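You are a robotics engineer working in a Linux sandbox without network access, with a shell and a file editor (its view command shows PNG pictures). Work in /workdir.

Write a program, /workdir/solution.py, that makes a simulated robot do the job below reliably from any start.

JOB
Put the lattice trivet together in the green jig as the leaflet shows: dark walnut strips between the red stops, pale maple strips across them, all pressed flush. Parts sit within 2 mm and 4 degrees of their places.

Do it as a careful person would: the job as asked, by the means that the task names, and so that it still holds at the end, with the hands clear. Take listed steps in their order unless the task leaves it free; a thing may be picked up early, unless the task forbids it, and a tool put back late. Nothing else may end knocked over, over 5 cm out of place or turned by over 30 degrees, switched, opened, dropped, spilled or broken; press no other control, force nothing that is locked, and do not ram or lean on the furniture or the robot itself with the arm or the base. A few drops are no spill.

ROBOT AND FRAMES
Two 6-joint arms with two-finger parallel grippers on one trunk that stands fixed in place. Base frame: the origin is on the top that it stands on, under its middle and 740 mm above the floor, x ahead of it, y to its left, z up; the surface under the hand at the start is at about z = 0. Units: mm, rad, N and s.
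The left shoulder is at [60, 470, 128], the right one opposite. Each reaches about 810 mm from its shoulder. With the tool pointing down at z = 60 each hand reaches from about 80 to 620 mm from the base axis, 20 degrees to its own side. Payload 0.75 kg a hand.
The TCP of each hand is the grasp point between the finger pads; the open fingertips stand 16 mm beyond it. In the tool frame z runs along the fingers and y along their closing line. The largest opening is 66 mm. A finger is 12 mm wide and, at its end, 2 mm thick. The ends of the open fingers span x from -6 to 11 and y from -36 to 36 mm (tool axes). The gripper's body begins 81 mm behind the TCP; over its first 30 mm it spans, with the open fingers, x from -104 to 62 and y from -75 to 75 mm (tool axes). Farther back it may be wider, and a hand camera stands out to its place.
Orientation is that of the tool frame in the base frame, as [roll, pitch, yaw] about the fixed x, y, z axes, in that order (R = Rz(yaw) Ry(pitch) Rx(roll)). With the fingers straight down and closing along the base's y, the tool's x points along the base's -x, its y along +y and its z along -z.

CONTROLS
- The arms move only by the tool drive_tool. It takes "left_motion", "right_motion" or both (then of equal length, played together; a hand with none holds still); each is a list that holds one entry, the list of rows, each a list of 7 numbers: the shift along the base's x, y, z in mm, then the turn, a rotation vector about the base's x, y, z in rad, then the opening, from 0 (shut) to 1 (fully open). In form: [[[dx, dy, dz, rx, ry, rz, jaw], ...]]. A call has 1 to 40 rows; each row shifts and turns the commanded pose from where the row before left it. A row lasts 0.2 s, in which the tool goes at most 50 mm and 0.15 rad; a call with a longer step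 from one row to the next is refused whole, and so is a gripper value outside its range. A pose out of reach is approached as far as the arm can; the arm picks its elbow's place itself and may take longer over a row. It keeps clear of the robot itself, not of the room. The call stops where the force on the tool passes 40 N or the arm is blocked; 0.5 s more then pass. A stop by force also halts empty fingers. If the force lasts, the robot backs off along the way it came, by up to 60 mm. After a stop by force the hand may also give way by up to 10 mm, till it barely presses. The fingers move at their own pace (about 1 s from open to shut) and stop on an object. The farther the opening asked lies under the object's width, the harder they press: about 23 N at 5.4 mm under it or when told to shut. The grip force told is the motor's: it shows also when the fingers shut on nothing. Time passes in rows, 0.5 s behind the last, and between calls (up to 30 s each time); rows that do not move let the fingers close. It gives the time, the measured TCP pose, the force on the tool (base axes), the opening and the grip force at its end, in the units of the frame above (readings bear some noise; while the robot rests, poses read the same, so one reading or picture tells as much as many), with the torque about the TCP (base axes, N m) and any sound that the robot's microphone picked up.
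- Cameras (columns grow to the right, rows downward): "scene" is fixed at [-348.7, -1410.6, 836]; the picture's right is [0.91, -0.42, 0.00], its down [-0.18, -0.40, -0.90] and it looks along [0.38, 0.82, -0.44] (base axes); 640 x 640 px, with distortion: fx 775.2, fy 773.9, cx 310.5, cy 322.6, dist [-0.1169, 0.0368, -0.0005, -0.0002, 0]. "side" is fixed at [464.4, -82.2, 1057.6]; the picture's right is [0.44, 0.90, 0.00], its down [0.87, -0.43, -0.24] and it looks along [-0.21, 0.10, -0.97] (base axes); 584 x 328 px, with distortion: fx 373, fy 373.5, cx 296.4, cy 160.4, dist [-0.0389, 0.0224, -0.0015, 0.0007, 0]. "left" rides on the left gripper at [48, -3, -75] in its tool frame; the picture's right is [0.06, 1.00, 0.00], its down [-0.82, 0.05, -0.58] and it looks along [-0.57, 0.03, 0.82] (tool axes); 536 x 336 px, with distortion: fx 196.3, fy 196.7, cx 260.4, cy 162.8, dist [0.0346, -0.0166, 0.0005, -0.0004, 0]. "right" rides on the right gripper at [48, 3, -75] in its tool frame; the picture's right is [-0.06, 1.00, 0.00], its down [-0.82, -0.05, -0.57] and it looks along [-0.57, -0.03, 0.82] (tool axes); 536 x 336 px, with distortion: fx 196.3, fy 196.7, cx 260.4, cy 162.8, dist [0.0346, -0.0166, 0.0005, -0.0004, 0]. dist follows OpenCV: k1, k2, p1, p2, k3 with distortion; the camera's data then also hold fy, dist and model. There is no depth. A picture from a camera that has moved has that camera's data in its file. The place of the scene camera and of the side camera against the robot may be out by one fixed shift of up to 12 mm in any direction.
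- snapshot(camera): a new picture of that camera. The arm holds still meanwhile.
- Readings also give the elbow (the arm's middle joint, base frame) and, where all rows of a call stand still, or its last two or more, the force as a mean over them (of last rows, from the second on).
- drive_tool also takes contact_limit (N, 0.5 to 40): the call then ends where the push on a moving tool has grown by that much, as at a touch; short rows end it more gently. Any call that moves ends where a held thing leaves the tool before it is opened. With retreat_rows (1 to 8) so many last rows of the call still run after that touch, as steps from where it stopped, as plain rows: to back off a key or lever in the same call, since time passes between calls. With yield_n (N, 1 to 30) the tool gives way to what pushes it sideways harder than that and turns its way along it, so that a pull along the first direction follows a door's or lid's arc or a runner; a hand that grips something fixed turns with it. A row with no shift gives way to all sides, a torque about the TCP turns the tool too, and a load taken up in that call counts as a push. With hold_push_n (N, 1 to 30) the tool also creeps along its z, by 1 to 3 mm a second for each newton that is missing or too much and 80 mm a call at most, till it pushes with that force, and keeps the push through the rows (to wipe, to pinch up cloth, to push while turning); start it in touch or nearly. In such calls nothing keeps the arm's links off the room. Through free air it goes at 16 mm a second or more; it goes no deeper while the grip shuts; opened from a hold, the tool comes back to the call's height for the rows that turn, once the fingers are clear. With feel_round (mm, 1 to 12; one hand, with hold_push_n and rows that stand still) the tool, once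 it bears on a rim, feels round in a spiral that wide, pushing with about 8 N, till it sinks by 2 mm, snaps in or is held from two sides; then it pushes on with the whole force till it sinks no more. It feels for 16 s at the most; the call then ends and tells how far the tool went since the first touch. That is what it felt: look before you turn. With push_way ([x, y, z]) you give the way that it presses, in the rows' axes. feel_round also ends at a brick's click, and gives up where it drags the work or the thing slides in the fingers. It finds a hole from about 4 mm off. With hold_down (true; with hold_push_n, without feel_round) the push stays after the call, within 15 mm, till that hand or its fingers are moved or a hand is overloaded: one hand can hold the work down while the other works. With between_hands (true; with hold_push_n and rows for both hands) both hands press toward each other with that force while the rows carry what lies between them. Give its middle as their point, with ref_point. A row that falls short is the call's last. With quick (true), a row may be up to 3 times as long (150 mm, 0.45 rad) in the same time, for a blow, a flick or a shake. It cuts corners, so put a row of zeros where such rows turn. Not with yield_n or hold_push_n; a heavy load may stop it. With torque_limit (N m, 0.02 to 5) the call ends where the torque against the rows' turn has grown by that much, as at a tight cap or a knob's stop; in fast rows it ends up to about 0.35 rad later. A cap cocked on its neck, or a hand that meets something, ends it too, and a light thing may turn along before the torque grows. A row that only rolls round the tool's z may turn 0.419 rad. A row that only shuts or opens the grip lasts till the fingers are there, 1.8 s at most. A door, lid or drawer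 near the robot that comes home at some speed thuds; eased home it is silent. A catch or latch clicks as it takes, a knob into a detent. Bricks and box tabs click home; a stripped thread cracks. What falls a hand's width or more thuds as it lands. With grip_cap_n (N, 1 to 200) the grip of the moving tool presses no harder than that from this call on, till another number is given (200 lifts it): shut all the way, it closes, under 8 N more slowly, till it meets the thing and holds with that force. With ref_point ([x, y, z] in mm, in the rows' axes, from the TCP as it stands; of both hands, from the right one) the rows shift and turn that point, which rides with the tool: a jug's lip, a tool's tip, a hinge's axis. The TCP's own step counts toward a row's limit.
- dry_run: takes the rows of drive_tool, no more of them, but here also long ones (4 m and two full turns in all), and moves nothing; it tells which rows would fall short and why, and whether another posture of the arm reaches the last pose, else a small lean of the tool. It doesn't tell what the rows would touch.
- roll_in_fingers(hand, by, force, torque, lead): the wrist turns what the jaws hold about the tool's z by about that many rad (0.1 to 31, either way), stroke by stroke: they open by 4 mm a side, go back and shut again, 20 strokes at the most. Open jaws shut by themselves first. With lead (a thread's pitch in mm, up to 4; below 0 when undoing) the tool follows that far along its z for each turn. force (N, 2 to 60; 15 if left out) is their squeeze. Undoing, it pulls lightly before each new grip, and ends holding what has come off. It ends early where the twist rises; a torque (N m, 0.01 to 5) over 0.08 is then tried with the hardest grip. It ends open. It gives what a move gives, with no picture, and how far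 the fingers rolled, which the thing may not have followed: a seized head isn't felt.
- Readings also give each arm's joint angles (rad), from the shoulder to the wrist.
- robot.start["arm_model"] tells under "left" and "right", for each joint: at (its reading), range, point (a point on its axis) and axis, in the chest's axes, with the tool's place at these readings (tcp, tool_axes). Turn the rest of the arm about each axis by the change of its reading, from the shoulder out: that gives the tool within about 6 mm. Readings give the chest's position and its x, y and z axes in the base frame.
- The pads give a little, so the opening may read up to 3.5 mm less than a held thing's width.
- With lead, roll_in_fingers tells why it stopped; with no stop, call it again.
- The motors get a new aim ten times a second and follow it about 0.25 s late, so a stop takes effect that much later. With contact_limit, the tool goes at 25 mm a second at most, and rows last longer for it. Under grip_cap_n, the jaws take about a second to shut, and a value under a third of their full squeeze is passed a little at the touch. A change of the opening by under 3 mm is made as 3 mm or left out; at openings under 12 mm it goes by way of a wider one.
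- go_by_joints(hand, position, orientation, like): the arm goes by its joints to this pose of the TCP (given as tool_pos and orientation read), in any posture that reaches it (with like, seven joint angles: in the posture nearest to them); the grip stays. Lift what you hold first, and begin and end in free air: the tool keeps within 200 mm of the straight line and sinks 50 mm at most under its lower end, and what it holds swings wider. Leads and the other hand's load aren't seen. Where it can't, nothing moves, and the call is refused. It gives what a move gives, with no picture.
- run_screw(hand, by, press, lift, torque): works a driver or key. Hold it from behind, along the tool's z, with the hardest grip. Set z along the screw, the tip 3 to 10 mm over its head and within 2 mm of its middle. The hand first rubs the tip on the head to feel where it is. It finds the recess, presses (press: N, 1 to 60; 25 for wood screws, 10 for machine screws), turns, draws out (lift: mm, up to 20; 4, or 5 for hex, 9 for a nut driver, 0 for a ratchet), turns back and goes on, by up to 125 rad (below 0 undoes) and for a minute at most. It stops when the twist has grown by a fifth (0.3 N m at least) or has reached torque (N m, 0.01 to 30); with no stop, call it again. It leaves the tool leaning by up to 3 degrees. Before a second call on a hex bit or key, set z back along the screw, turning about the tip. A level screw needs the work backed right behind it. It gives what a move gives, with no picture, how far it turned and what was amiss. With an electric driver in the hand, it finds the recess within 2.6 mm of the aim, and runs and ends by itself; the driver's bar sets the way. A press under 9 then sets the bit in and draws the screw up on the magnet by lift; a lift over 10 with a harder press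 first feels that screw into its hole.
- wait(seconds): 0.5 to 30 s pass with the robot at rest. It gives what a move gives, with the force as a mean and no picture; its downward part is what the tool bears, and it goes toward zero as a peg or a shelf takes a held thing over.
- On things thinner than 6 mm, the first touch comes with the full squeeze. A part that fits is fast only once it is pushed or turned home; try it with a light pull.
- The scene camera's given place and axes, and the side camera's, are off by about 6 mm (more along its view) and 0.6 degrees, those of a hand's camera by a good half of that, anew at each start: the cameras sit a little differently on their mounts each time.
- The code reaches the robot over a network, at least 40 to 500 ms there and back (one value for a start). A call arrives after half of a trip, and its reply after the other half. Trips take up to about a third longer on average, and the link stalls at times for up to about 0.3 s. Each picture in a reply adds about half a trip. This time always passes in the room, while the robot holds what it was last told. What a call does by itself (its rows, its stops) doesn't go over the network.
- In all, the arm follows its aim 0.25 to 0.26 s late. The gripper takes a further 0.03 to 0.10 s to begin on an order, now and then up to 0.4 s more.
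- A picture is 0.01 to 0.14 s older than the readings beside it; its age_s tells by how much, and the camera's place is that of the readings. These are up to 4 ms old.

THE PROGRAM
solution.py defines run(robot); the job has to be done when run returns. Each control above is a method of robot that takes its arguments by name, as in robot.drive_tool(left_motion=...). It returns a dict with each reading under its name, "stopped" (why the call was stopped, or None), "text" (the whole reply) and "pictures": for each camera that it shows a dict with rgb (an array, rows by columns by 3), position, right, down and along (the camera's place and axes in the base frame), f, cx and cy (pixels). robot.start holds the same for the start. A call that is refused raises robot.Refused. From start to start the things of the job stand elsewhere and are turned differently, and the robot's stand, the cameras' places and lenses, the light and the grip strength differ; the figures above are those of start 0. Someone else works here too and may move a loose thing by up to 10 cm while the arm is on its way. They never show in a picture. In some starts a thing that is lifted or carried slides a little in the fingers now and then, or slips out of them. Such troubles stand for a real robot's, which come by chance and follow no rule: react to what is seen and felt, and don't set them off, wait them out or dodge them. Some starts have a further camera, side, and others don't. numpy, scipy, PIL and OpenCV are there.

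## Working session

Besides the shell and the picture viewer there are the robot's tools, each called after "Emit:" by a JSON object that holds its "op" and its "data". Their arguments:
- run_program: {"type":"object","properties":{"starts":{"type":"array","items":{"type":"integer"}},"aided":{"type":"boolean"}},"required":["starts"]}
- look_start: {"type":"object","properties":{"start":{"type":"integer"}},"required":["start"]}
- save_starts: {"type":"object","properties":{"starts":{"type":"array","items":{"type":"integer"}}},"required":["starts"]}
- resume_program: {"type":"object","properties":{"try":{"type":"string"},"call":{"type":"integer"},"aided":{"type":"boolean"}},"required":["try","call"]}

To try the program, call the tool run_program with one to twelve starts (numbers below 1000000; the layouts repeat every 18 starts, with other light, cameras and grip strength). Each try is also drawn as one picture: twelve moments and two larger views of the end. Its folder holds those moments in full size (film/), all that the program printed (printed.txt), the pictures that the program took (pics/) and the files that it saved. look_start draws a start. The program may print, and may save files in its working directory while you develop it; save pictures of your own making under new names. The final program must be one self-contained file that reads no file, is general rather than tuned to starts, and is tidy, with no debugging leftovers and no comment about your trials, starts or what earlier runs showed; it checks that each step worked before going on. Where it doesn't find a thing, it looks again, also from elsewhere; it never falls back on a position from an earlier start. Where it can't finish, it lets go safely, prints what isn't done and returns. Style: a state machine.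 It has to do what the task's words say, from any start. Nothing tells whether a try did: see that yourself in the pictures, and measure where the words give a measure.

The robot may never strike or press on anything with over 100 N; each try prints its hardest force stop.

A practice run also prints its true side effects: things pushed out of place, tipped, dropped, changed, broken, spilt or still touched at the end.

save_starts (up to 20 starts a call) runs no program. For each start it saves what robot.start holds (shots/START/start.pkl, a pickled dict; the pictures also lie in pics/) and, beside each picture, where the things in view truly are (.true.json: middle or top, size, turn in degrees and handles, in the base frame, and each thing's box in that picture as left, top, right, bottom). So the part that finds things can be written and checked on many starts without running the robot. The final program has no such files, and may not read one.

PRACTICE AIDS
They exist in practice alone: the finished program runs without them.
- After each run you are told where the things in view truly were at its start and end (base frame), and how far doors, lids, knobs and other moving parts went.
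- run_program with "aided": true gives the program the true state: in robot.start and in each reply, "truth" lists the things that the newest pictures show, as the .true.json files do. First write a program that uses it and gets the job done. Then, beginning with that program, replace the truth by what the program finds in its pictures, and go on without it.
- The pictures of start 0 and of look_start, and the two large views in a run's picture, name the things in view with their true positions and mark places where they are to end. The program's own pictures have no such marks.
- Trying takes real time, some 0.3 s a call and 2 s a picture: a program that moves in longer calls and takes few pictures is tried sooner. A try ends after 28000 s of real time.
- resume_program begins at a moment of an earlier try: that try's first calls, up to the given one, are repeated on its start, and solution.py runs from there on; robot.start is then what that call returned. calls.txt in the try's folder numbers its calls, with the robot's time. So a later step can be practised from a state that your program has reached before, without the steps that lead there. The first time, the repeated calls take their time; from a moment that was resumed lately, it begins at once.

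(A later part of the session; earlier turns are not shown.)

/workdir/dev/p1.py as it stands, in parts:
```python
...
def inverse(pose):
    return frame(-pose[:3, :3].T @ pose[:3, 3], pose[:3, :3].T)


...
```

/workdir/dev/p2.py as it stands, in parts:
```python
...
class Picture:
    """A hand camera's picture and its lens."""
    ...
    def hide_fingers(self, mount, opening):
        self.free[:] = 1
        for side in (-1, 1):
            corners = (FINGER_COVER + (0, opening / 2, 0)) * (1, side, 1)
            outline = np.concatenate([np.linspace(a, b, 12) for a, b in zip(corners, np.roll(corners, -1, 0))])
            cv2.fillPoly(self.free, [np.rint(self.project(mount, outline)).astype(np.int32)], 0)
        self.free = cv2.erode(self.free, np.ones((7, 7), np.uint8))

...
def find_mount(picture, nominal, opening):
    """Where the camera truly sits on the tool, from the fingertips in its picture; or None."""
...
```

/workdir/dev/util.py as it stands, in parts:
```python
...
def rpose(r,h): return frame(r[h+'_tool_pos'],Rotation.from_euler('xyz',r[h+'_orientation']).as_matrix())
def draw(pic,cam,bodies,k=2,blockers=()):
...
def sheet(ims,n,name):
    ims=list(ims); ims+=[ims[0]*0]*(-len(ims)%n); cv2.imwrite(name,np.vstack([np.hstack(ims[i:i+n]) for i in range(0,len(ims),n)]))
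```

```bash
cd /workdir; cat dev/p2.py
```

```text
# ---------------------------------------------------------------- edge models

BLOCK, STOP, PLATE, WALNUT, MAPLE, FINGER = range(6)
# For each kind of edge: the mix of red, green and blue that is larger inside than
# outside, and the least step that counts, as a share of the brightness there.
EDGE_MIX = np.array([[1, -1, 0], [1, -1, 0], [-1, 1, 0], [0, -1, 0], [0, 0, 1],
                     [-.33, -.33, -.33]], np.float32)
EDGE_STEP = np.array([0.05, 0.15, 0.05, 0.12, 0.025, 0.2])
SPACING = 2.5


@dataclass
class Shape:
    """Points on the edges of a rigid thing, and the boxes that it fills."""
    point: np.ndarray
    tangent: np.ndarray
    faces: np.ndarray
    kind: np.ndarray
    boxes: np.ndarray


def shape_of(parts):
    """Builds a Shape from convex parts, each a kind and its corners."""
    boxes = np.array([[np.min(c, axis=0), np.max(c, axis=0)] for _, c in parts], float)
    rows = []
    for kind, corners in parts:
        hull = ConvexHull(corners)
        for i, simplex in enumerate(hull.simplices):
            for k, j in enumerate(hull.neighbors[i]):
                one, other = hull.equations[i, :3], hull.equations[j, :3]
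                a, b = hull.points[np.delete(simplex, k)]
                length = np.linalg.norm(b - a)
                if j < i or one @ other > 0.999 or length < 6:
                    continue
                for s in np.linspace(2, length - 2, int(length / SPACING)):
                    rows.append(np.r_[a + (b - a) * s / length, (b - a) / length, one, other, kind])
    rows = np.array(rows)
    point, faces = rows[:, :3], rows[:, 6:12].reshape(-1, 2, 3)
    keep = np.ones(len(rows), bool)
    if len({kind for kind, _ in parts}) == 1:
        # Where two parts of one piece of wood meet, there is no edge.
        for k in (0, 1):
            probe = (point + 0.2 * faces[:, k] - 0.1 * faces[:, 1 - k])[:, None]
            square = abs(faces[:, k]).max(1) > 0.99
            keep &= ~(square & ((probe > boxes[:, 0]) & (probe < boxes[:, 1])).all(2).any(1))
    return Shape(point[keep], rows[keep, 3:6], faces[keep], rows[keep, 12].astype(int), boxes)


def box_corners(xs, ys, zs):
    return list(itertools.product(xs, ys, zs))


def jig_shape():
    parts = [(PLATE, box_corners((-PLATE_HALF, PLATE_HALF), (-PLATE_HALF, PLATE_HALF), (-PLATE_TOP, 0)))]
    for x, y in itertools.product((np.arange(4) - 1.5) * PITCH, repeat=2):
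        corners = []
        for half, zs in ((BLOCK_HALF, (0, BLOCK_TOP - CHAMFER)), (BLOCK_HALF - CHAMFER, (BLOCK_TOP,))):
            corners += box_corners((x - half, x + half), (y - half, y + half), zs)
        parts.append((BLOCK, corners))
    for row, side in itertools.product(range(-2, 3), (-1, 1)):
        y = (LONG if abs(row) < 2 else SHORT) / 2 + 0.4
        section = ((y, 0), (y, 3.2), (y + 1.4, 4.6), (y + 8.8, 4.6), (y + 8.8, 0))
        parts.append((STOP, [(row * PITCH + x, side * v, z) for x in (-6, 6) for v, z in section]))
    return shape_of(parts)


def strip_shape(wood, length):
    """Walnut strips have their notches up, maple strips down."""
    up = 1 if wood == WALNUT else -1
    sides, half = (-WIDTH / 2, WIDTH / 2), HEIGHT / 2
    parts = [(wood, box_corners((-length / 2, length / 2), sides, (-up * half, 0)))]
    count = int(length / PITCH) + 1
    notches = (np.arange(count) - (count - 1) / 2) * PITCH
    for a, b in zip(np.r_[-length / 2, notches + NOTCH / 2], np.r_[notches - NOTCH / 2, length / 2]):
        top = (a + CHAMFER * (a > -length / 2), b - CHAMFER * (b < length / 2))
        parts.append((wood, box_corners((a, b), sides, (0, up * (half - CHAMFER)))
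                      + box_corners(top, sides, (up * half,))))
    return shape_of(parts)


JIG = jig_shape()
STRIPS = {(wood, length): strip_shape(wood, length)
          for wood in (WALNUT, MAPLE) for length in (LONG, SHORT)}

# One finger's outline as the hand camera sees it, y counted from its pad outward.
FINGER_FAR = np.array([[-1.9, 0.1, 16.6], [-16.4, 4.1, -23.4]])
FINGER_END = np.array([[-1.9, 0.1, 16.6], [7.5, 0.1, 16.6]])
FINGER_NEAR = np.array([[7.9, 2.0, 16.6], [14.2, 14.3, -13.4]])
FINGER_COVER = np.array([[-30.0, 7.0, -58.0], [-1.9, 0.1, 16.6], [7.9, 0.1, 16.6], [7.9, 2.0, 16.6],
                         [16.0, 17.5, -21.0], [17.5, 130.0, -22.0], [-30.0, 130.0, -58.0]])


@dataclass
class Body:
    """A shape at a pose.  With a covariance, a fit may move it."""
    shape: Shape
    pose: np.ndarray
    cov: np.ndarray = None
    shown: int = 0
    support: float = 0.0
    ends: tuple = (False, False)


# ---------------------------------------------------------------- pictures

class Picture:
    """A hand camera's picture and its lens."""

    def __init__(self, data):
        self.rgb = cv2.GaussianBlur(data["rgb"].astype(np.float32), (0, 0), 0.6)
        self.focal = np.array([data["f"], data.get("fy", data["f"])])
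        self.middle = np.array([data["cx"], data["cy"]])
        self.dist = np.array(data.get("dist", np.zeros(5)), float)
        axes = np.array([data["right"], data["down"], data["along"]]).T
        self.read_pose = frame(data["position"], Rotation.from_matrix(axes).as_matrix())
        self.free = np.ones(self.rgb.shape[:2], np.uint8)

    def project(self, camera, points):
        local = (points - camera[:3, 3]) @ camera[:3, :3]
        depth = np.maximum(local[..., 2], 0.3 * np.linalg.norm(local, axis=-1))
        x, y = local[..., 0] / depth, local[..., 1] / depth
        r = np.minimum(x * x + y * y, 3.0)
        k1, k2, p1, p2, k3 = self.dist
        scale = 1 + r * (k1 + r * (k2 + r * k3))
        return np.stack([x * scale + 2 * p1 * x * y + p2 * (r + 2 * x * x),
                         y * scale + 2 * p2 * x * y + p1 * (r + 2 * y * y)], -1) * self.focal + self.middle

    def colours(self, pixels):
        return cv2.remap(self.rgb, pixels.astype(np.float32), None, cv2.INTER_LINEAR,
                         borderMode=cv2.BORDER_REPLICATE)

    def is_free(self, pixels):
        """Whether pixels lie in the picture and clear of the fingers."""
        x, y = np.moveaxis(np.rint(pixels).astype(int), -1, 0)
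        rows, columns = self.free.shape
        inside = (x > 1) & (x < columns - 2) & (y > 1) & (y < rows - 2)
        return inside & (self.free[y * inside, x * inside] > 0)

    def hide_fingers(self, mount, opening):
        self.free[:] = 1
        for side in (-1, 1):
            corners = (FINGER_COVER + (0, opening / 2, 0)) * (1, side, 1)
            outline = np.concatenate([np.linspace(a, b, 12) for a, b in zip(corners, np.roll(corners, -1, 0))])
            cv2.fillPoly(self.free, [np.rint(self.project(mount, outline)).astype(np.int32)], 0)
        self.free = cv2.erode(self.free, np.ones((7, 7), np.uint8))

    def normals(self, camera, points, tangents, outward):
        """Pixels of edge points, the edges' outward normals there and pixels per mm along them."""
        pixels = self.project(camera, points)
        along = (self.project(camera, points + 0.1 * tangents) - pixels) / 0.1
        scale = np.linalg.norm(along, axis=1) + 1e-9
        normals = along[:, ::-1] * (-1, 1) / scale[:, None]
        side = ((self.project(camera, points + 0.1 * outward) - pixels) * normals).sum(1)
        return pixels, normals * np.where(side < 0, -1, 1)[:, None], scale

    def find_edges(self, pixels, normals, kinds, reach):
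        """Searches along each normal; gives the edge's pixel and whether there is one."""
        offsets = np.arange(-reach - 1, reach + 1.01, 0.25)
        probes = pixels[:, None] + offsets[:, None] * normals[:, None]
        colours = self.colours(probes)
        profile = (colours * EDGE_MIX[kinds][:, None]).sum(2)
        free = self.is_free(probes)
        steps = (profile[:, :-8] - profile[:, 8:]) * free[:, :-8] * free[:, 8:]
        offsets = offsets[4:-4]
        best = (steps * np.exp(-0.5 * (offsets / reach) ** 2)).argmax(1)
        peak = steps[np.arange(len(best)), best]
        share = np.maximum(steps - 0.6 * peak[:, None], 0) * (abs(offsets - offsets[best, None]) <= 2)
        shift = (share * offsets).sum(1) / (share.sum(1) + 1e-9)
        found = (peak > EDGE_STEP[kinds] * colours.mean((1, 2)) + 1) & (abs(offsets[best]) < reach)
        return pixels + shift[:, None] * normals, found

    def slopes(self, camera, points, normals):
        """How far a point's image moves along its normal for each mm that the point moves."""
        pixels = self.project(camera, points)
        return np.stack([((self.project(camera, points + 0.01 * axis) - pixels) * normals).sum(1) / 0.01
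                         for axis in np.eye(3)], 1)

    def plan_view(self, camera, ground):
        """Colours at a grid of world points, and where the picture shows them well."""
        pixels = self.project(camera, ground)
        rays = ground - camera[:3, 3]
        rays /= np.linalg.norm(rays, axis=-1, keepdims=True)
        return self.colours(pixels) + 1, self.is_free(pixels) & (rays[..., 2] < -0.3) & (rays @ camera[:3, 2] > 0.5)


def crosses_boxes(eye, points, body, margin, beyond):
    """Whether the rays from the eye to the points (or on, beyond them) pass through a body."""
    back = inverse(body.pose)
    start = apply(back, eye)
    rays = (apply(back, points) - start)[:, None] + 1e-9
    one = (body.shape.boxes[:, 0] - margin - start) / rays
    other = (body.shape.boxes[:, 1] + margin - start) / rays
    enter, leave = np.minimum(one, other).max(2), np.maximum(one, other).min(2)
    return ((enter < leave) & (leave > 0) & (beyond | (enter < 1))).any(1)


def visible_edges(picture, camera, body, others):
    """A body's edge points that the picture should show, with pixels, normals and weights."""
    shape, eye = body.shape, camera[:3, 3]
    facing = np.einsum("ij,ikj->ik", apply(inverse(body.pose), eye) - shape.point, shape.faces)
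    use = facing[:, 0] * facing[:, 1] < 0
    outward = shape.faces.sum(1)
    if shape.kind[0] == MAPLE:
        # Maple hardly stands out from the bench, but its lit top does from all around it.
        upward = shape.faces @ body.pose[2, :3] > 0.8
        use = (upward & (facing > 0)).any(1)
        outward = (shape.faces * ~upward[..., None]).sum(1)
    index = np.flatnonzero(use)
    points = apply(body.pose, shape.point[index])
    rays = points - eye
    use = picture.is_free(picture.project(camera, points))
    use &= rays @ camera[:3, 2] > 0.5 * np.linalg.norm(rays, axis=1)
    index, points = index[use], points[use]
    use = ~crosses_boxes(eye, points, body, -0.8, False)
    for other in others:
        alike = shape.kind[0] == other.shape.kind[0] == WALNUT
        if other is not body and (other.shape is not JIG or body.pose[2, 3] < PLATE_TOP):
            use &= ~crosses_boxes(eye, points, other, 1.0, shape is JIG or alike)
    index, points = index[use], points[use]
    axes = body.pose[:3, :3].T
    pixels, normals, scale = picture.normals(camera, points, shape.tangent[index] @ axes, outward[index] @ axes)
    return index, pixels, normals, np.minimum(1, scale * SPACING / 4)


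def fit(picture, camera, camera_cov, bodies, reaches, blockers=()):
    """Moves the camera and the loose bodies till the bodies' edges lie on the picture's.

    The edges are searched within each of the reaches (pixels) in turn.  Each body gets its
    pose, covariance and the share of its edges that the picture bears out.  Returns the
    camera's pose and covariance.
    """
    eye = Body(None, camera, camera_cov)
    loose = [b for b in [eye, *bodies] if b.cov is not None]
    column = {id(b): 6 * i for i, b in enumerate(loose)}
    expected = [b.pose for b in loose]
    size = 6 * len(loose) + len(EDGE_STEP)
    prior = np.eye(size) / 0.3 ** 2
    for i, b in enumerate(loose):
        prior[6 * i:6 * i + 6, 6 * i:6 * i + 6] = np.linalg.inv(b.cov)
    # Blur and glare make each kind of thing look a little larger or smaller than it is.
    swell = np.zeros(len(EDGE_STEP))
    information = prior
    for reach in reaches:
        edges = []
        for body in bodies:
            index, pixels, normals, weight = visible_edges(picture, eye.pose, body, [*bodies, *blockers])
            body.shown, body.support, body.ends = len(index), 0.0, (False, False)
            if len(index):
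                target, found = picture.find_edges(pixels, normals, body.shape.kind[index], reach)
                edges.append((body, index, target, normals, weight, found))
        for _ in range(3):
            information = prior.copy()
            pull = prior @ np.concatenate([gap(e, b.pose) for e, b in zip(expected, loose)] + [-swell])
            for body, index, target, normals, weight, found in edges:
                kinds, points = body.shape.kind[index], apply(body.pose, body.shape.point[index])
                miss = ((target - picture.project(eye.pose, points)) * normals).sum(1) - swell[kinds]
                slopes = picture.slopes(eye.pose, points, normals)
                rows = np.zeros((len(index), size))
                rows[np.arange(len(index)), 6 * len(loose) + kinds] = 1
                for sign, b in ((-1, eye), (1, body)):
                    if id(b) in column:
                        rows[:, column[id(b)]:column[id(b)] + 6] = sign * np.c_[
                            slopes, np.cross(points - b.pose[:3, 3], slopes)]
                noise = reach / 5
                trust = found * weight / (noise ** 2 + miss ** 2)
                information += rows.T @ (rows * trust[:, None])
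                pull += rows.T @ (trust * miss)
                good = found & (abs(miss) < 1.0)
                body.support = float(weight @ good / weight.sum())
                x = body.shape.point[index, 0] / body.shape.boxes[0, 1, 0]
                across = abs(body.shape.tangent[index, 1]) > 0.9
                body.ends = tuple(bool((good & across & (side * x > 0.999)).sum() >= 2) for side in (-1, 1))
            change = np.linalg.solve(information, pull)
            for i, b in enumerate(loose):
                b.pose = moved(b.pose, change[6 * i:6 * i + 6])
            swell += change[6 * len(loose):]
    cov = np.linalg.inv(information)
    for i, b in enumerate(loose):
        b.cov = cov[6 * i:6 * i + 6, 6 * i:6 * i + 6]
    return eye.pose, eye.cov


# ---------------------------------------------------------------- finding things

def find_mount(picture, nominal, opening):
    """Where the camera truly sits on the tool, from the fingertips in its picture; or None."""
    points, tangents, outward = [], [], []
    for side in (-1, 1):
        for (a, b), count in ((FINGER_FAR, 14), (FINGER_END, 8), (FINGER_NEAR, 14)):
            for share in np.linspace(0.15, 0.85, count):
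                point = a + (b - a) * share
                points.append((point + (0, opening / 2, 0)) * (1, side, 1))
                tangents.append((b - a) * (1, side, 1) / np.linalg.norm(b - a))
                outward.append((point - (3, 4, 4)) * (1, side, 1))
    points, tangents, outward = np.array(points), np.array(tangents), np.array(outward)
    kinds = np.full(len(points), FINGER)
    _, normals, _ = picture.normals(nominal, points, tangents, outward)
    shifts = np.array(list(itertools.product(np.arange(-11, 11.1, 1.0), np.arange(-11, 11.1, 1.0),
                                             np.arange(-14, 14.1, 2.0))))
    pixels = picture.project(nominal, points - shifts[:, None])
    inner, outer = (picture.colours(pixels + s * normals).mean(2) + 5 for s in (-2.0, 2.0))
    mount = frame(nominal[:3, 3] + shifts[np.minimum(np.log(outer / inner), 0.7).sum(1).argmax()], nominal[:3, :3])
    prior = np.linalg.inv(spread(nominal, 5, 0.3))
    for reach in (4, 3, 2.5, 2.5):
        pixels, normals, _ = picture.normals(mount, points, tangents, outward)
        target, found = picture.find_edges(pixels, normals, kinds, reach)
        miss = ((target - pixels) * normals).sum(1)
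        slopes = picture.slopes(mount, points, normals)
        rows = -np.c_[slopes, np.cross(points - mount[:3, 3], slopes)]
        trust = found / ((reach / 4) ** 2 + miss ** 2)
        mount = moved(mount, np.linalg.solve(prior + rows.T @ (rows * trust[:, None]),
                                             prior @ gap(nominal, mount) + rows.T @ (trust * miss)))
    return mount if np.mean(found & (abs(miss) < 0.8)) > 0.7 else None


def ground_grid(middle, half, step, z):
    ticks = np.arange(-half, half + 0.1, step)
    x, y = np.meshgrid(middle[0] + ticks, middle[1] + ticks)
    return np.stack([x, y, np.full_like(x, z)], -1)


def greenness(colours):
    red, green, blue = np.moveaxis(colours, -1, 0)
    return ((2 * green - red - blue) > 0.055 * colours.sum(-1)) & (green > 0.97 * red)


def find_jig(picture, camera):
    """The jig's pose as seen from a roughly known camera pose, or None."""
    step = 3.0
    ground = ground_grid(camera[:2, 3] + 150 * camera[:2, 2], 600, step, PLATE_TOP)
    colours, valid = picture.plan_view(camera, ground)
    green = (np.where(greenness(colours), 1, -1) * valid).astype(np.float32)
    around = ground_grid((0, 0), 195, step, 0)
    guesses = []
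    for yaw in np.arange(-45, 45, 3) * DEG:
        local = abs(apply(level(0, 0, 0, -yaw), around)[..., :2])
        block = (abs(local % PITCH - PITCH / 2) < BLOCK_HALF).all(-1) & (local < 2 * PITCH).all(-1)
        out = local.max(-1) - PLATE_HALF
        pattern = np.select([block, out < 0, out < 18], [-2, 1, -0.5]).astype(np.float32)
        score = cv2.filter2D(green, -1, pattern, borderType=cv2.BORDER_CONSTANT)
        guesses.append((score.max(), *ground.reshape(-1, 3)[score.argmax()], yaw))
    _, x, y, z, yaw = max(guesses)
    best, most = None, 0
    for quarter, dx, dy in [(q, *d) for d in ((0, 0), (7, 0), (-7, 0), (0, 7), (0, -7)) for q in (0, 1)]:
        pose = level(x + dx, y + dy, z, yaw + quarter * np.pi / 2)
        jig = Body(JIG, pose, spread(pose, 12, 4))
        fit(picture, camera, None, [jig], (10, 8, 5, 3, 2.5))
        if jig.support > most and jig.shown > 250:
            best, most = jig, jig.support
        if quarter and most > 0.85:
            break
    return best.pose if most > 0.7 else None


def bar_guesses(picture, camera, wood, middle, half, z):
    """Places where the plan view shows a bar of this wood's colour: (length, pose), best first."""
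    step = 2.0
    ground = ground_grid(middle, half, step, z + (HEIGHT / 2 if wood == MAPLE else 3))
    colours, valid = picture.plan_view(camera, ground)
    if wood == MAPLE:
        tone, flank, enough = np.log(colours[..., 2]), 6, 0.12
    else:
        dark = -np.log(colours[..., 1])
        tone, flank, enough = dark - 0.6 * (colours[..., 0] < 1.12 * colours[..., 1]), 8, 0.4
    tone = np.where(valid, tone, np.nan).astype(np.float32)
    size = tone.shape[0]
    centre = (size - 1) / 2
    guesses = []
    for yaw in np.arange(-90, 90, 3.0):
        turned = cv2.warpAffine(tone, cv2.getRotationMatrix2D((centre, centre), yaw, 1), (size, size),
                                borderValue=np.nan)
        core = np.minimum(np.roll(turned, 1, 0), np.roll(turned, -1, 0))
        ridge = core - np.maximum(np.roll(turned, flank, 0), np.roll(turned, -flank, 0))
        vote = np.nan_to_num(np.clip(ridge / enough, 0, 1) - 0.4).astype(np.float32)
        for length in (LONG, SHORT):
            inner, outer = (cv2.boxFilter(vote, -1, (int(n / step) | 1, 1), normalize=False,
                                          borderType=cv2.BORDER_CONSTANT) for n in (length, length + 40))
            score = 2 * inner - outer
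            peaks = (score == cv2.dilate(score, np.ones((9, 41), np.uint8))) & (inner > 12)
            for row, col in zip(*np.nonzero(peaks)):
                pose = level(*middle[:2], z, yaw * DEG) @ frame(((col - centre) * step, (row - centre) * step, 0))
                guesses.append((score[row, col], length, pose))
    return [guess[1:] for guess in sorted(guesses, key=lambda guess: -guess[0])]


def outline(pose, length, count=15):
    return apply(pose, np.linspace((-length / 2, 0, 0), (length / 2, 0, 0), count))


def clearance(points, pose, length):
    """How far points lie from a strip's middle line, seen from above."""
    local = apply(inverse(level(*pose[:3, 3], heading(pose))), points)
    return np.hypot(np.maximum(abs(local[..., 0]) - length / 2, 0), local[..., 1])


def find_strips(picture, camera, wood, middle, half, blockers=(), z=HEIGHT / 2, doubt=(3, 1.0)):
    """The strips of one wood that stand around a place, as (length, Body)."""
    found, tried = [], []
    for length, pose in bar_guesses(picture, camera, wood, middle, half, z):
        line = outline(pose, length)
        if any(np.mean(clearance(line, body.pose, n) < 11) > 0.25 for n, body in found):
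            continue
        if any(n == length and clearance(line, other, n).max() < 14 for n, other in tried):
            continue
        tried.append((length, pose))
        body = Body(STRIPS[wood, length], pose, spread(pose, (8, 5, doubt[0]), (0.5, doubt[1], 3)))
        near = picture.focal[0] / np.linalg.norm(pose[:3, 3] - camera[:3, 3])
        fit(picture, camera, None, [body], (3 + 4 * near, 3 + 2 * near, 3, 2.5),
            [*blockers, *(b for _, b in found)])
        if body.support > 0.6 and body.shown > 30:
            found.append((length, body))
        if len(tried) > len(found) + 8:
            break
    return found
```

```bash
cd /workdir; cat dev/util.py; cat dev/kin.py; cat solution.py | tail -80; cat dev/t1.py
```

```text
import pickle, time, sys, os
_d=os.path.dirname(os.path.abspath(__file__))
for f in ('p1','p2','p3','p4'):
    if os.path.exists(f'{_d}/{f}.py'): exec(compile(open(f'{_d}/{f}.py').read(),f'{_d}/{f}.py','exec'),globals())
np.set_printoptions(precision=2,suppress=True,linewidth=200)
def rpose(r,h): return frame(r[h+'_tool_pos'],Rotation.from_euler('xyz',r[h+'_orientation']).as_matrix())
def draw(pic,cam,bodies,k=2,blockers=()):
    im=cv2.resize(pic.rgb[:,:,::-1].astype(np.uint8),None,fx=k,fy=k,interpolation=cv2.INTER_CUBIC)
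    m=cv2.resize(pic.free,None,fx=k,fy=k,interpolation=cv2.INTER_NEAREST)==0; im[m]=im[m]*0.7+np.array([60,0,0])
    for b in bodies:
        i,px,n,w=visible_edges(pic,cam,b,[*bodies,*blockers])
        if not len(i): continue
        t,f=pic.find_edges(px,n,b.shape.kind[i],2.5); ok=f&(np.linalg.norm(t-px,axis=1)<1)
        for p,o in zip(px,ok): cv2.circle(im,tuple(np.rint((p+.5)*k-.5).astype(int)),1 if k>1 else 0,(255,80,0) if o else (0,0,255),-1)
    return np.ascontiguousarray(im[::-1,::-1])
def sheet(ims,n,name):
    ims=list(ims); ims+=[ims[0]*0]*(-len(ims)%n); cv2.imwrite(name,np.vstack([np.hstack(ims[i:i+n]) for i in range(0,len(ims),n)]))
import numpy as np, pickle
from scipy.spatial.transform import Rotation as Ro
DOWN=np.array([[-1,0,0],[0,1,0],[0,0,-1.]])
def tf(R,p):
    T=np.eye(4); T[:3,:3]=R; T[:3,3]=p; return T
def rv(w): return Ro.from_rotvec(w).as_matrix()
def diff(A,B): return np.r_[A[:3,3]-B[:3,3],Ro.from_matrix(A[:3,:3]@B[:3,:3].T).as_rotvec()]
def pose(r,h): return tf(Ro.from_euler('xyz',r[h+'_orientation']).as_matrix(),r[h+'_tool_pos'])
def down(p,yaw=0,pitch=0,roll=0): return tf(Ro.from_euler('z',yaw,degrees=True).as_matrix()@Ro.from_euler('xy',[roll,pitch],degrees=True).as_matrix()@DOWN,p)
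class Kin:
    def __init__(s,start,h):
        m=start['arm_model'][h]; k=[0,1,3,4,5,6]
        s.P=np.array(m['point'])[k]+[0,0,128]; s.A=np.array(m['axis'])[k]; s.A/=np.linalg.norm(s.A,axis=1)[:,None]
        s.q0=np.array(m['at'])[k]; s.T0=tf(Ro.from_matrix(np.array(m['tool_axes']).T).as_matrix(),np.array(m['tcp'])+[0,0,128])
    def fk(s,q,jac=False):
        M=np.eye(4); P=[];A=[]
        for j in range(6):
            P.append(M[:3,:3]@s.P[j]+M[:3,3]); A.append(M[:3,:3]@s.A[j])
            R=rv(s.A[j]*(q[j]-s.q0[j])); M=M@tf(R,s.P[j]-R@s.P[j])
        T=M@s.T0
        if not jac: return T
        P=np.array(P);A=np.array(A); return T,np.vstack([np.cross(A,T[:3,3]-P).T,A.T]),P,A
    def ik(s,T,q):
        q=np.array(q,float)
        for i in range(40):
            F,J,_,_=s.fk(q,True); d=np.linalg.solve(J,diff(T,F)); q+=d/max(1,abs(d).max()/0.3)
            if abs(d).max()<1e-7: break
        return q
def joints(r,h): return np.array(r[h+'_joint angles'])[[0,1,3,4,5,6]]
class Rig:
    def __init__(s,robot):
        s.robot=robot; s.log=[('start',robot.start)]; s.K={h:Kin(robot.start,h) for h in('left','right')}
        s.cmd={h:pose(robot.start,h) for h in s.K}; s.last=robot.start; s.jaw={h:1. for h in s.K}
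    def path(s,h,Ts,**kw):
        rows=[]
        for T in Ts:
            rows.append([*map(float,diff(T,s.cmd[h])),s.jaw[h]]); s.cmd[h]=T
        r=s.robot.drive_tool(**{h+'_motion':[rows]},**kw); s.last=r; s.log.append(('move',h,s.cmd[h],r)); return r
    def go(s,h,T,step=30,**kw):
        A=s.cmd[h]; d=diff(T,A); n=int(max(1,np.ceil(np.linalg.norm(d[:3])/step),np.ceil(np.linalg.norm(d[3:])/0.12)))
        return s.path(h,[tf(rv(d[3:]*k/n)@A[:3,:3],A[:3,3]+d[:3]*k/n) for k in range(1,n+1)],**kw)
    def snap(s,c):
        r=s.robot.snapshot(camera=c); s.log.append(('snap',c,s.last,r)); return r
    def save(s): pickle.dump(s.log,open('log.pkl','wb'))
import numpy as np, pickle
from scipy.spatial.transform import Rotation as Ro
DOWN=np.array([[-1,0,0],[0,1,0],[0,0,-1.]])
def tf(R,p):
    T=np.eye(4); T[:3,:3]=R; T[:3,3]=p; return T
def rv(w): return Ro.from_rotvec(w).as_matrix()
def diff(A,B): return np.r_[A[:3,3]-B[:3,3],Ro.from_matrix(A[:3,:3]@B[:3,:3].T).as_rotvec()]
def pose(r,h): return tf(Ro.from_euler('xyz',r[h+'_orientation']).as_matrix(),r[h+'_tool_pos'])
def down(p,yaw=0,pitch=0,roll=0): return tf(Ro.from_euler('z',yaw,degrees=True).as_matrix()@Ro.from_euler('xy',[roll,pitch],degrees=True).as_matrix()@DOWN,p)
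class Kin:
    def __init__(s,start,h):
        m=start['arm_model'][h]; k=[0,1,3,4,5,6]
        s.P=np.array(m['point'])[k]+[0,0,128]; s.A=np.array(m['axis'])[k]; s.A/=np.linalg.norm(s.A,axis=1)[:,None]
        s.q0=np.array(m['at'])[k]; s.T0=tf(Ro.from_matrix(np.array(m['tool_axes']).T).as_matrix(),np.array(m['tcp'])+[0,0,128])
    def fk(s,q,jac=False):
        M=np.eye(4); P=[];A=[]
        for j in range(6):
            P.append(M[:3,:3]@s.P[j]+M[:3,3]); A.append(M[:3,:3]@s.A[j])
            R=rv(s.A[j]*(q[j]-s.q0[j])); M=M@tf(R,s.P[j]-R@s.P[j])
        T=M@s.T0
        if not jac: return T
        P=np.array(P);A=np.array(A); return T,np.vstack([np.cross(A,T[:3,3]-P).T,A.T]),P,A
    def ik(s,T,q):
        q=np.array(q,float)
        for i in range(40):
            F,J,_,_=s.fk(q,True); d=np.linalg.solve(J,diff(T,F)); q+=d/max(1,abs(d).max()/0.3)
            if abs(d).max()<1e-7: break
        return q
def joints(r,h): return np.array(r[h+'_joint angles'])[[0,1,3,4,5,6]]
class Rig:
    def __init__(s,robot):
        s.robot=robot; s.log=[('start',robot.start)]; s.K={h:Kin(robot.start,h) for h in('left','right')}
        s.cmd={h:pose(robot.start,h) for h in s.K}; s.last=robot.start; s.jaw={h:1. for h in s.K}
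    def path(s,h,Ts,**kw):
        rows=[]
        for T in Ts:
            rows.append([*map(float,diff(T,s.cmd[h])),s.jaw[h]]); s.cmd[h]=T
        r=s.robot.drive_tool(**{h+'_motion':[rows]},**kw); s.last=r; s.log.append(('move',h,s.cmd[h],r)); return r
    def go(s,h,T,step=30,**kw):
        A=s.cmd[h]; d=diff(T,A); n=int(max(1,np.ceil(np.linalg.norm(d[:3])/step),np.ceil(np.linalg.norm(d[3:])/0.12)))
        return s.path(h,[tf(rv(d[3:]*k/n)@A[:3,:3],A[:3,3]+d[:3]*k/n) for k in range(1,n+1)],**kw)
    def snap(s,c):
        r=s.robot.snapshot(camera=c); s.log.append(('snap',c,s.last,r)); return r
    def save(s): pickle.dump(s.log,open('log.pkl','wb'))
def run(robot):
    g=Rig(robot); rng=np.random.default_rng(int(robot.start['left_tool_pos'][0]*10))
    th=robot.start['truth']
    if isinstance(th,dict): th=th['things']
    th=list({(t['name'],tuple(t['centre'])):t for t in th}.values())
    wal=sorted([t for t in th if 'walnut' in t['name']],key=lambda t:t['centre'][1]); mp=sorted([t for t in th if 'maple' in t['name']],key=lambda t:-t['centre'][1])
    jx=[t for t in th if t['name']=='leaflet'][0]['centre'][0]-255; jy=(wal[0]['centre'][1]+mp[0]['centre'][1])/2
    def ok(h,T):
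        w=T[:3,3]-200*T[:3,2]-[60,470 if h=='left' else -470,128]
        return 230<np.linalg.norm(w)<585
    def view(h,T):
        if ok(h,T): g.go(h,T,step=45); g.snap(h); return True
    g.go('left',down([230,450,200]),step=45)
    for h,s,ss in (('right',-1,mp),('left',1,wal)):
        view(h,down([jx-70,jy+s*270,230],0,15))
        for o in (0.4,14/66): g.jaw[h]=o; g.go(h,g.cmd[h]); g.snap(h)
        g.jaw[h]=1.
        view(h,down([jx-40,jy+s*220,200],0,0))
        for t in (ss[0],ss[2],ss[4]):
            a=(t['yaw']+90)%180-90; u=np.array([np.cos(np.radians(a)),np.sin(np.radians(a))]); c=np.array(t['centre'][:2])-u*(t['size'][0]/2-41)
            g.jaw[h]=1.; view(h,down([*c,120],a))
            g.jaw[h]=0.4; view(h,down([*c,58],a))
            if ok(h,down([*c,58],a)): g.go(h,down([*c,110],a))
        g.jaw[h]=1.; n=0
        for k in range(200):
            yaw=rng.choice([0,-s*45,-s*90])+rng.uniform(-10,10); u=np.array([np.cos(np.radians(yaw)),np.sin(np.radians(yaw))])
            c=np.array([jx-20,jy])-u*rng.uniform(20,130)+rng.uniform(-60,60,2)+[0,s*20]
            if view(h,down([*c,rng.uniform(75,170)],yaw,rng.uniform(-18,5),rng.uniform(-5,5))): n+=1
            if n==10: break
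        if n:
            for k in range(3): g.go(h,g.cmd[h]); g.snap(h)
        g.go(h,down([260,s*450,200]),step=45)
    g.save()
from util import *
for s in range(18):
    d=pickle.load(open(f'../shots/{s}/start.pkl','rb'))
    for h in('left','right'):
        p=Picture(d['pictures'][h]); nom=inverse(rpose(d,h))@p.read_pose; t=time.time(); m=find_mount(p,nom,d[h+'_width']); t1=time.time()-t
        if m is None: print(s,h,'no mount'); m=nom
        p.hide_fingers(m,d[h+'_width']); t=time.time(); cam=rpose(d,h)@m; J=find_jig(p,cam)
        print(s,h,gap(m,nom)*[1,1,1,57,57,57],round(t1,2),None if J is None else (J[:3,3],Rotation.from_matrix(J[:3,:3]).as_rotvec(degrees=True)),round(time.time()-t,2))
```

View /workdir/start0/pics/000_side.png

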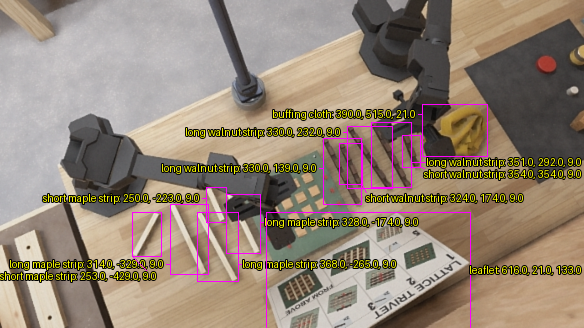

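View /workdir/start0/pics/000_scene.png

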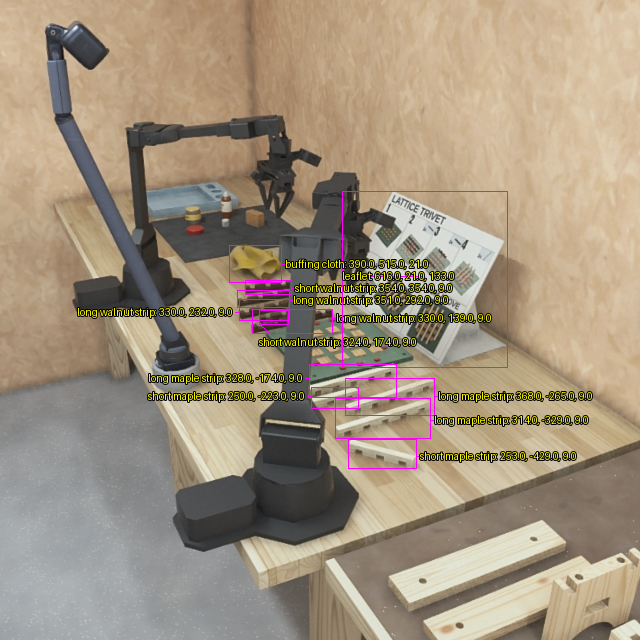

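```bash
cd /workdir/dev; cat > t2.py <<'E'
from util import *
for s in (20,22,26,29):
    log=pickle.load(open(f'../runs/005_start{s}/log.pkl','rb'))
    st=log[0][1]; print(s,[k for k in st if k!='pictures'][:3], st['truth'].keys() if isinstance(st['truth'],dict) else type(st['truth']))
    ims=[]; mount={}
    for h in('left','right'):
        p=Picture(st['pictures'][h]); mount[h]=find_mount(p,inverse(rpose(st,h))@p.read_pose,st[h+'_width'])
    n=0
    for e in log:
        if e[0]!='snap': continue
        _,h,r,sn=e; p=Picture(sn['pictures'][h]); p.hide_fingers(mount[h],r[h+'_width'])
        ims.append(draw(p,None,[],k=1)); n+=1
    print(n); sheet(ims[:12],3,f'../tmp/m{s}.png')
print(log[0][1]['truth'][:3] if not isinstance(st['truth'],dict) else st['truth'])
E
python t2.py
```

```text
20 ['stopped', 'text', 'time'] <class 'list'>
46
22 ['stopped', 'text', 'time'] <class 'list'>
46
26 ['stopped', 'text', 'time'] <class 'list'>
46
29 ['stopped', 'text', 'time'] <class 'list'>
45
[{'name': 'long walnut strip', 'centre': [298.0, 96.0, 9.0], 'size': [208.0, 14.0, 18.0], 'yaw': -173.0, 'tilt': 0, 'foot_top_z': [0.0, 18.0]}, {'name': 'long walnut strip', 'centre': [286.0, 191.0, 9.0], 'size': [208.0, 14.0, 18.0], 'yaw': 178.0, 'tilt': 0, 'foot_top_z': [0.0, 18.0]}, {'name': 'long walnut strip', 'centre': [363.0, 234.0, 9.0], 'size': [208.0, 14.0, 18.0], 'yaw': 177.0, 'tilt': 0, 'foot_top_z': [0.0, 18.0]}]
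```

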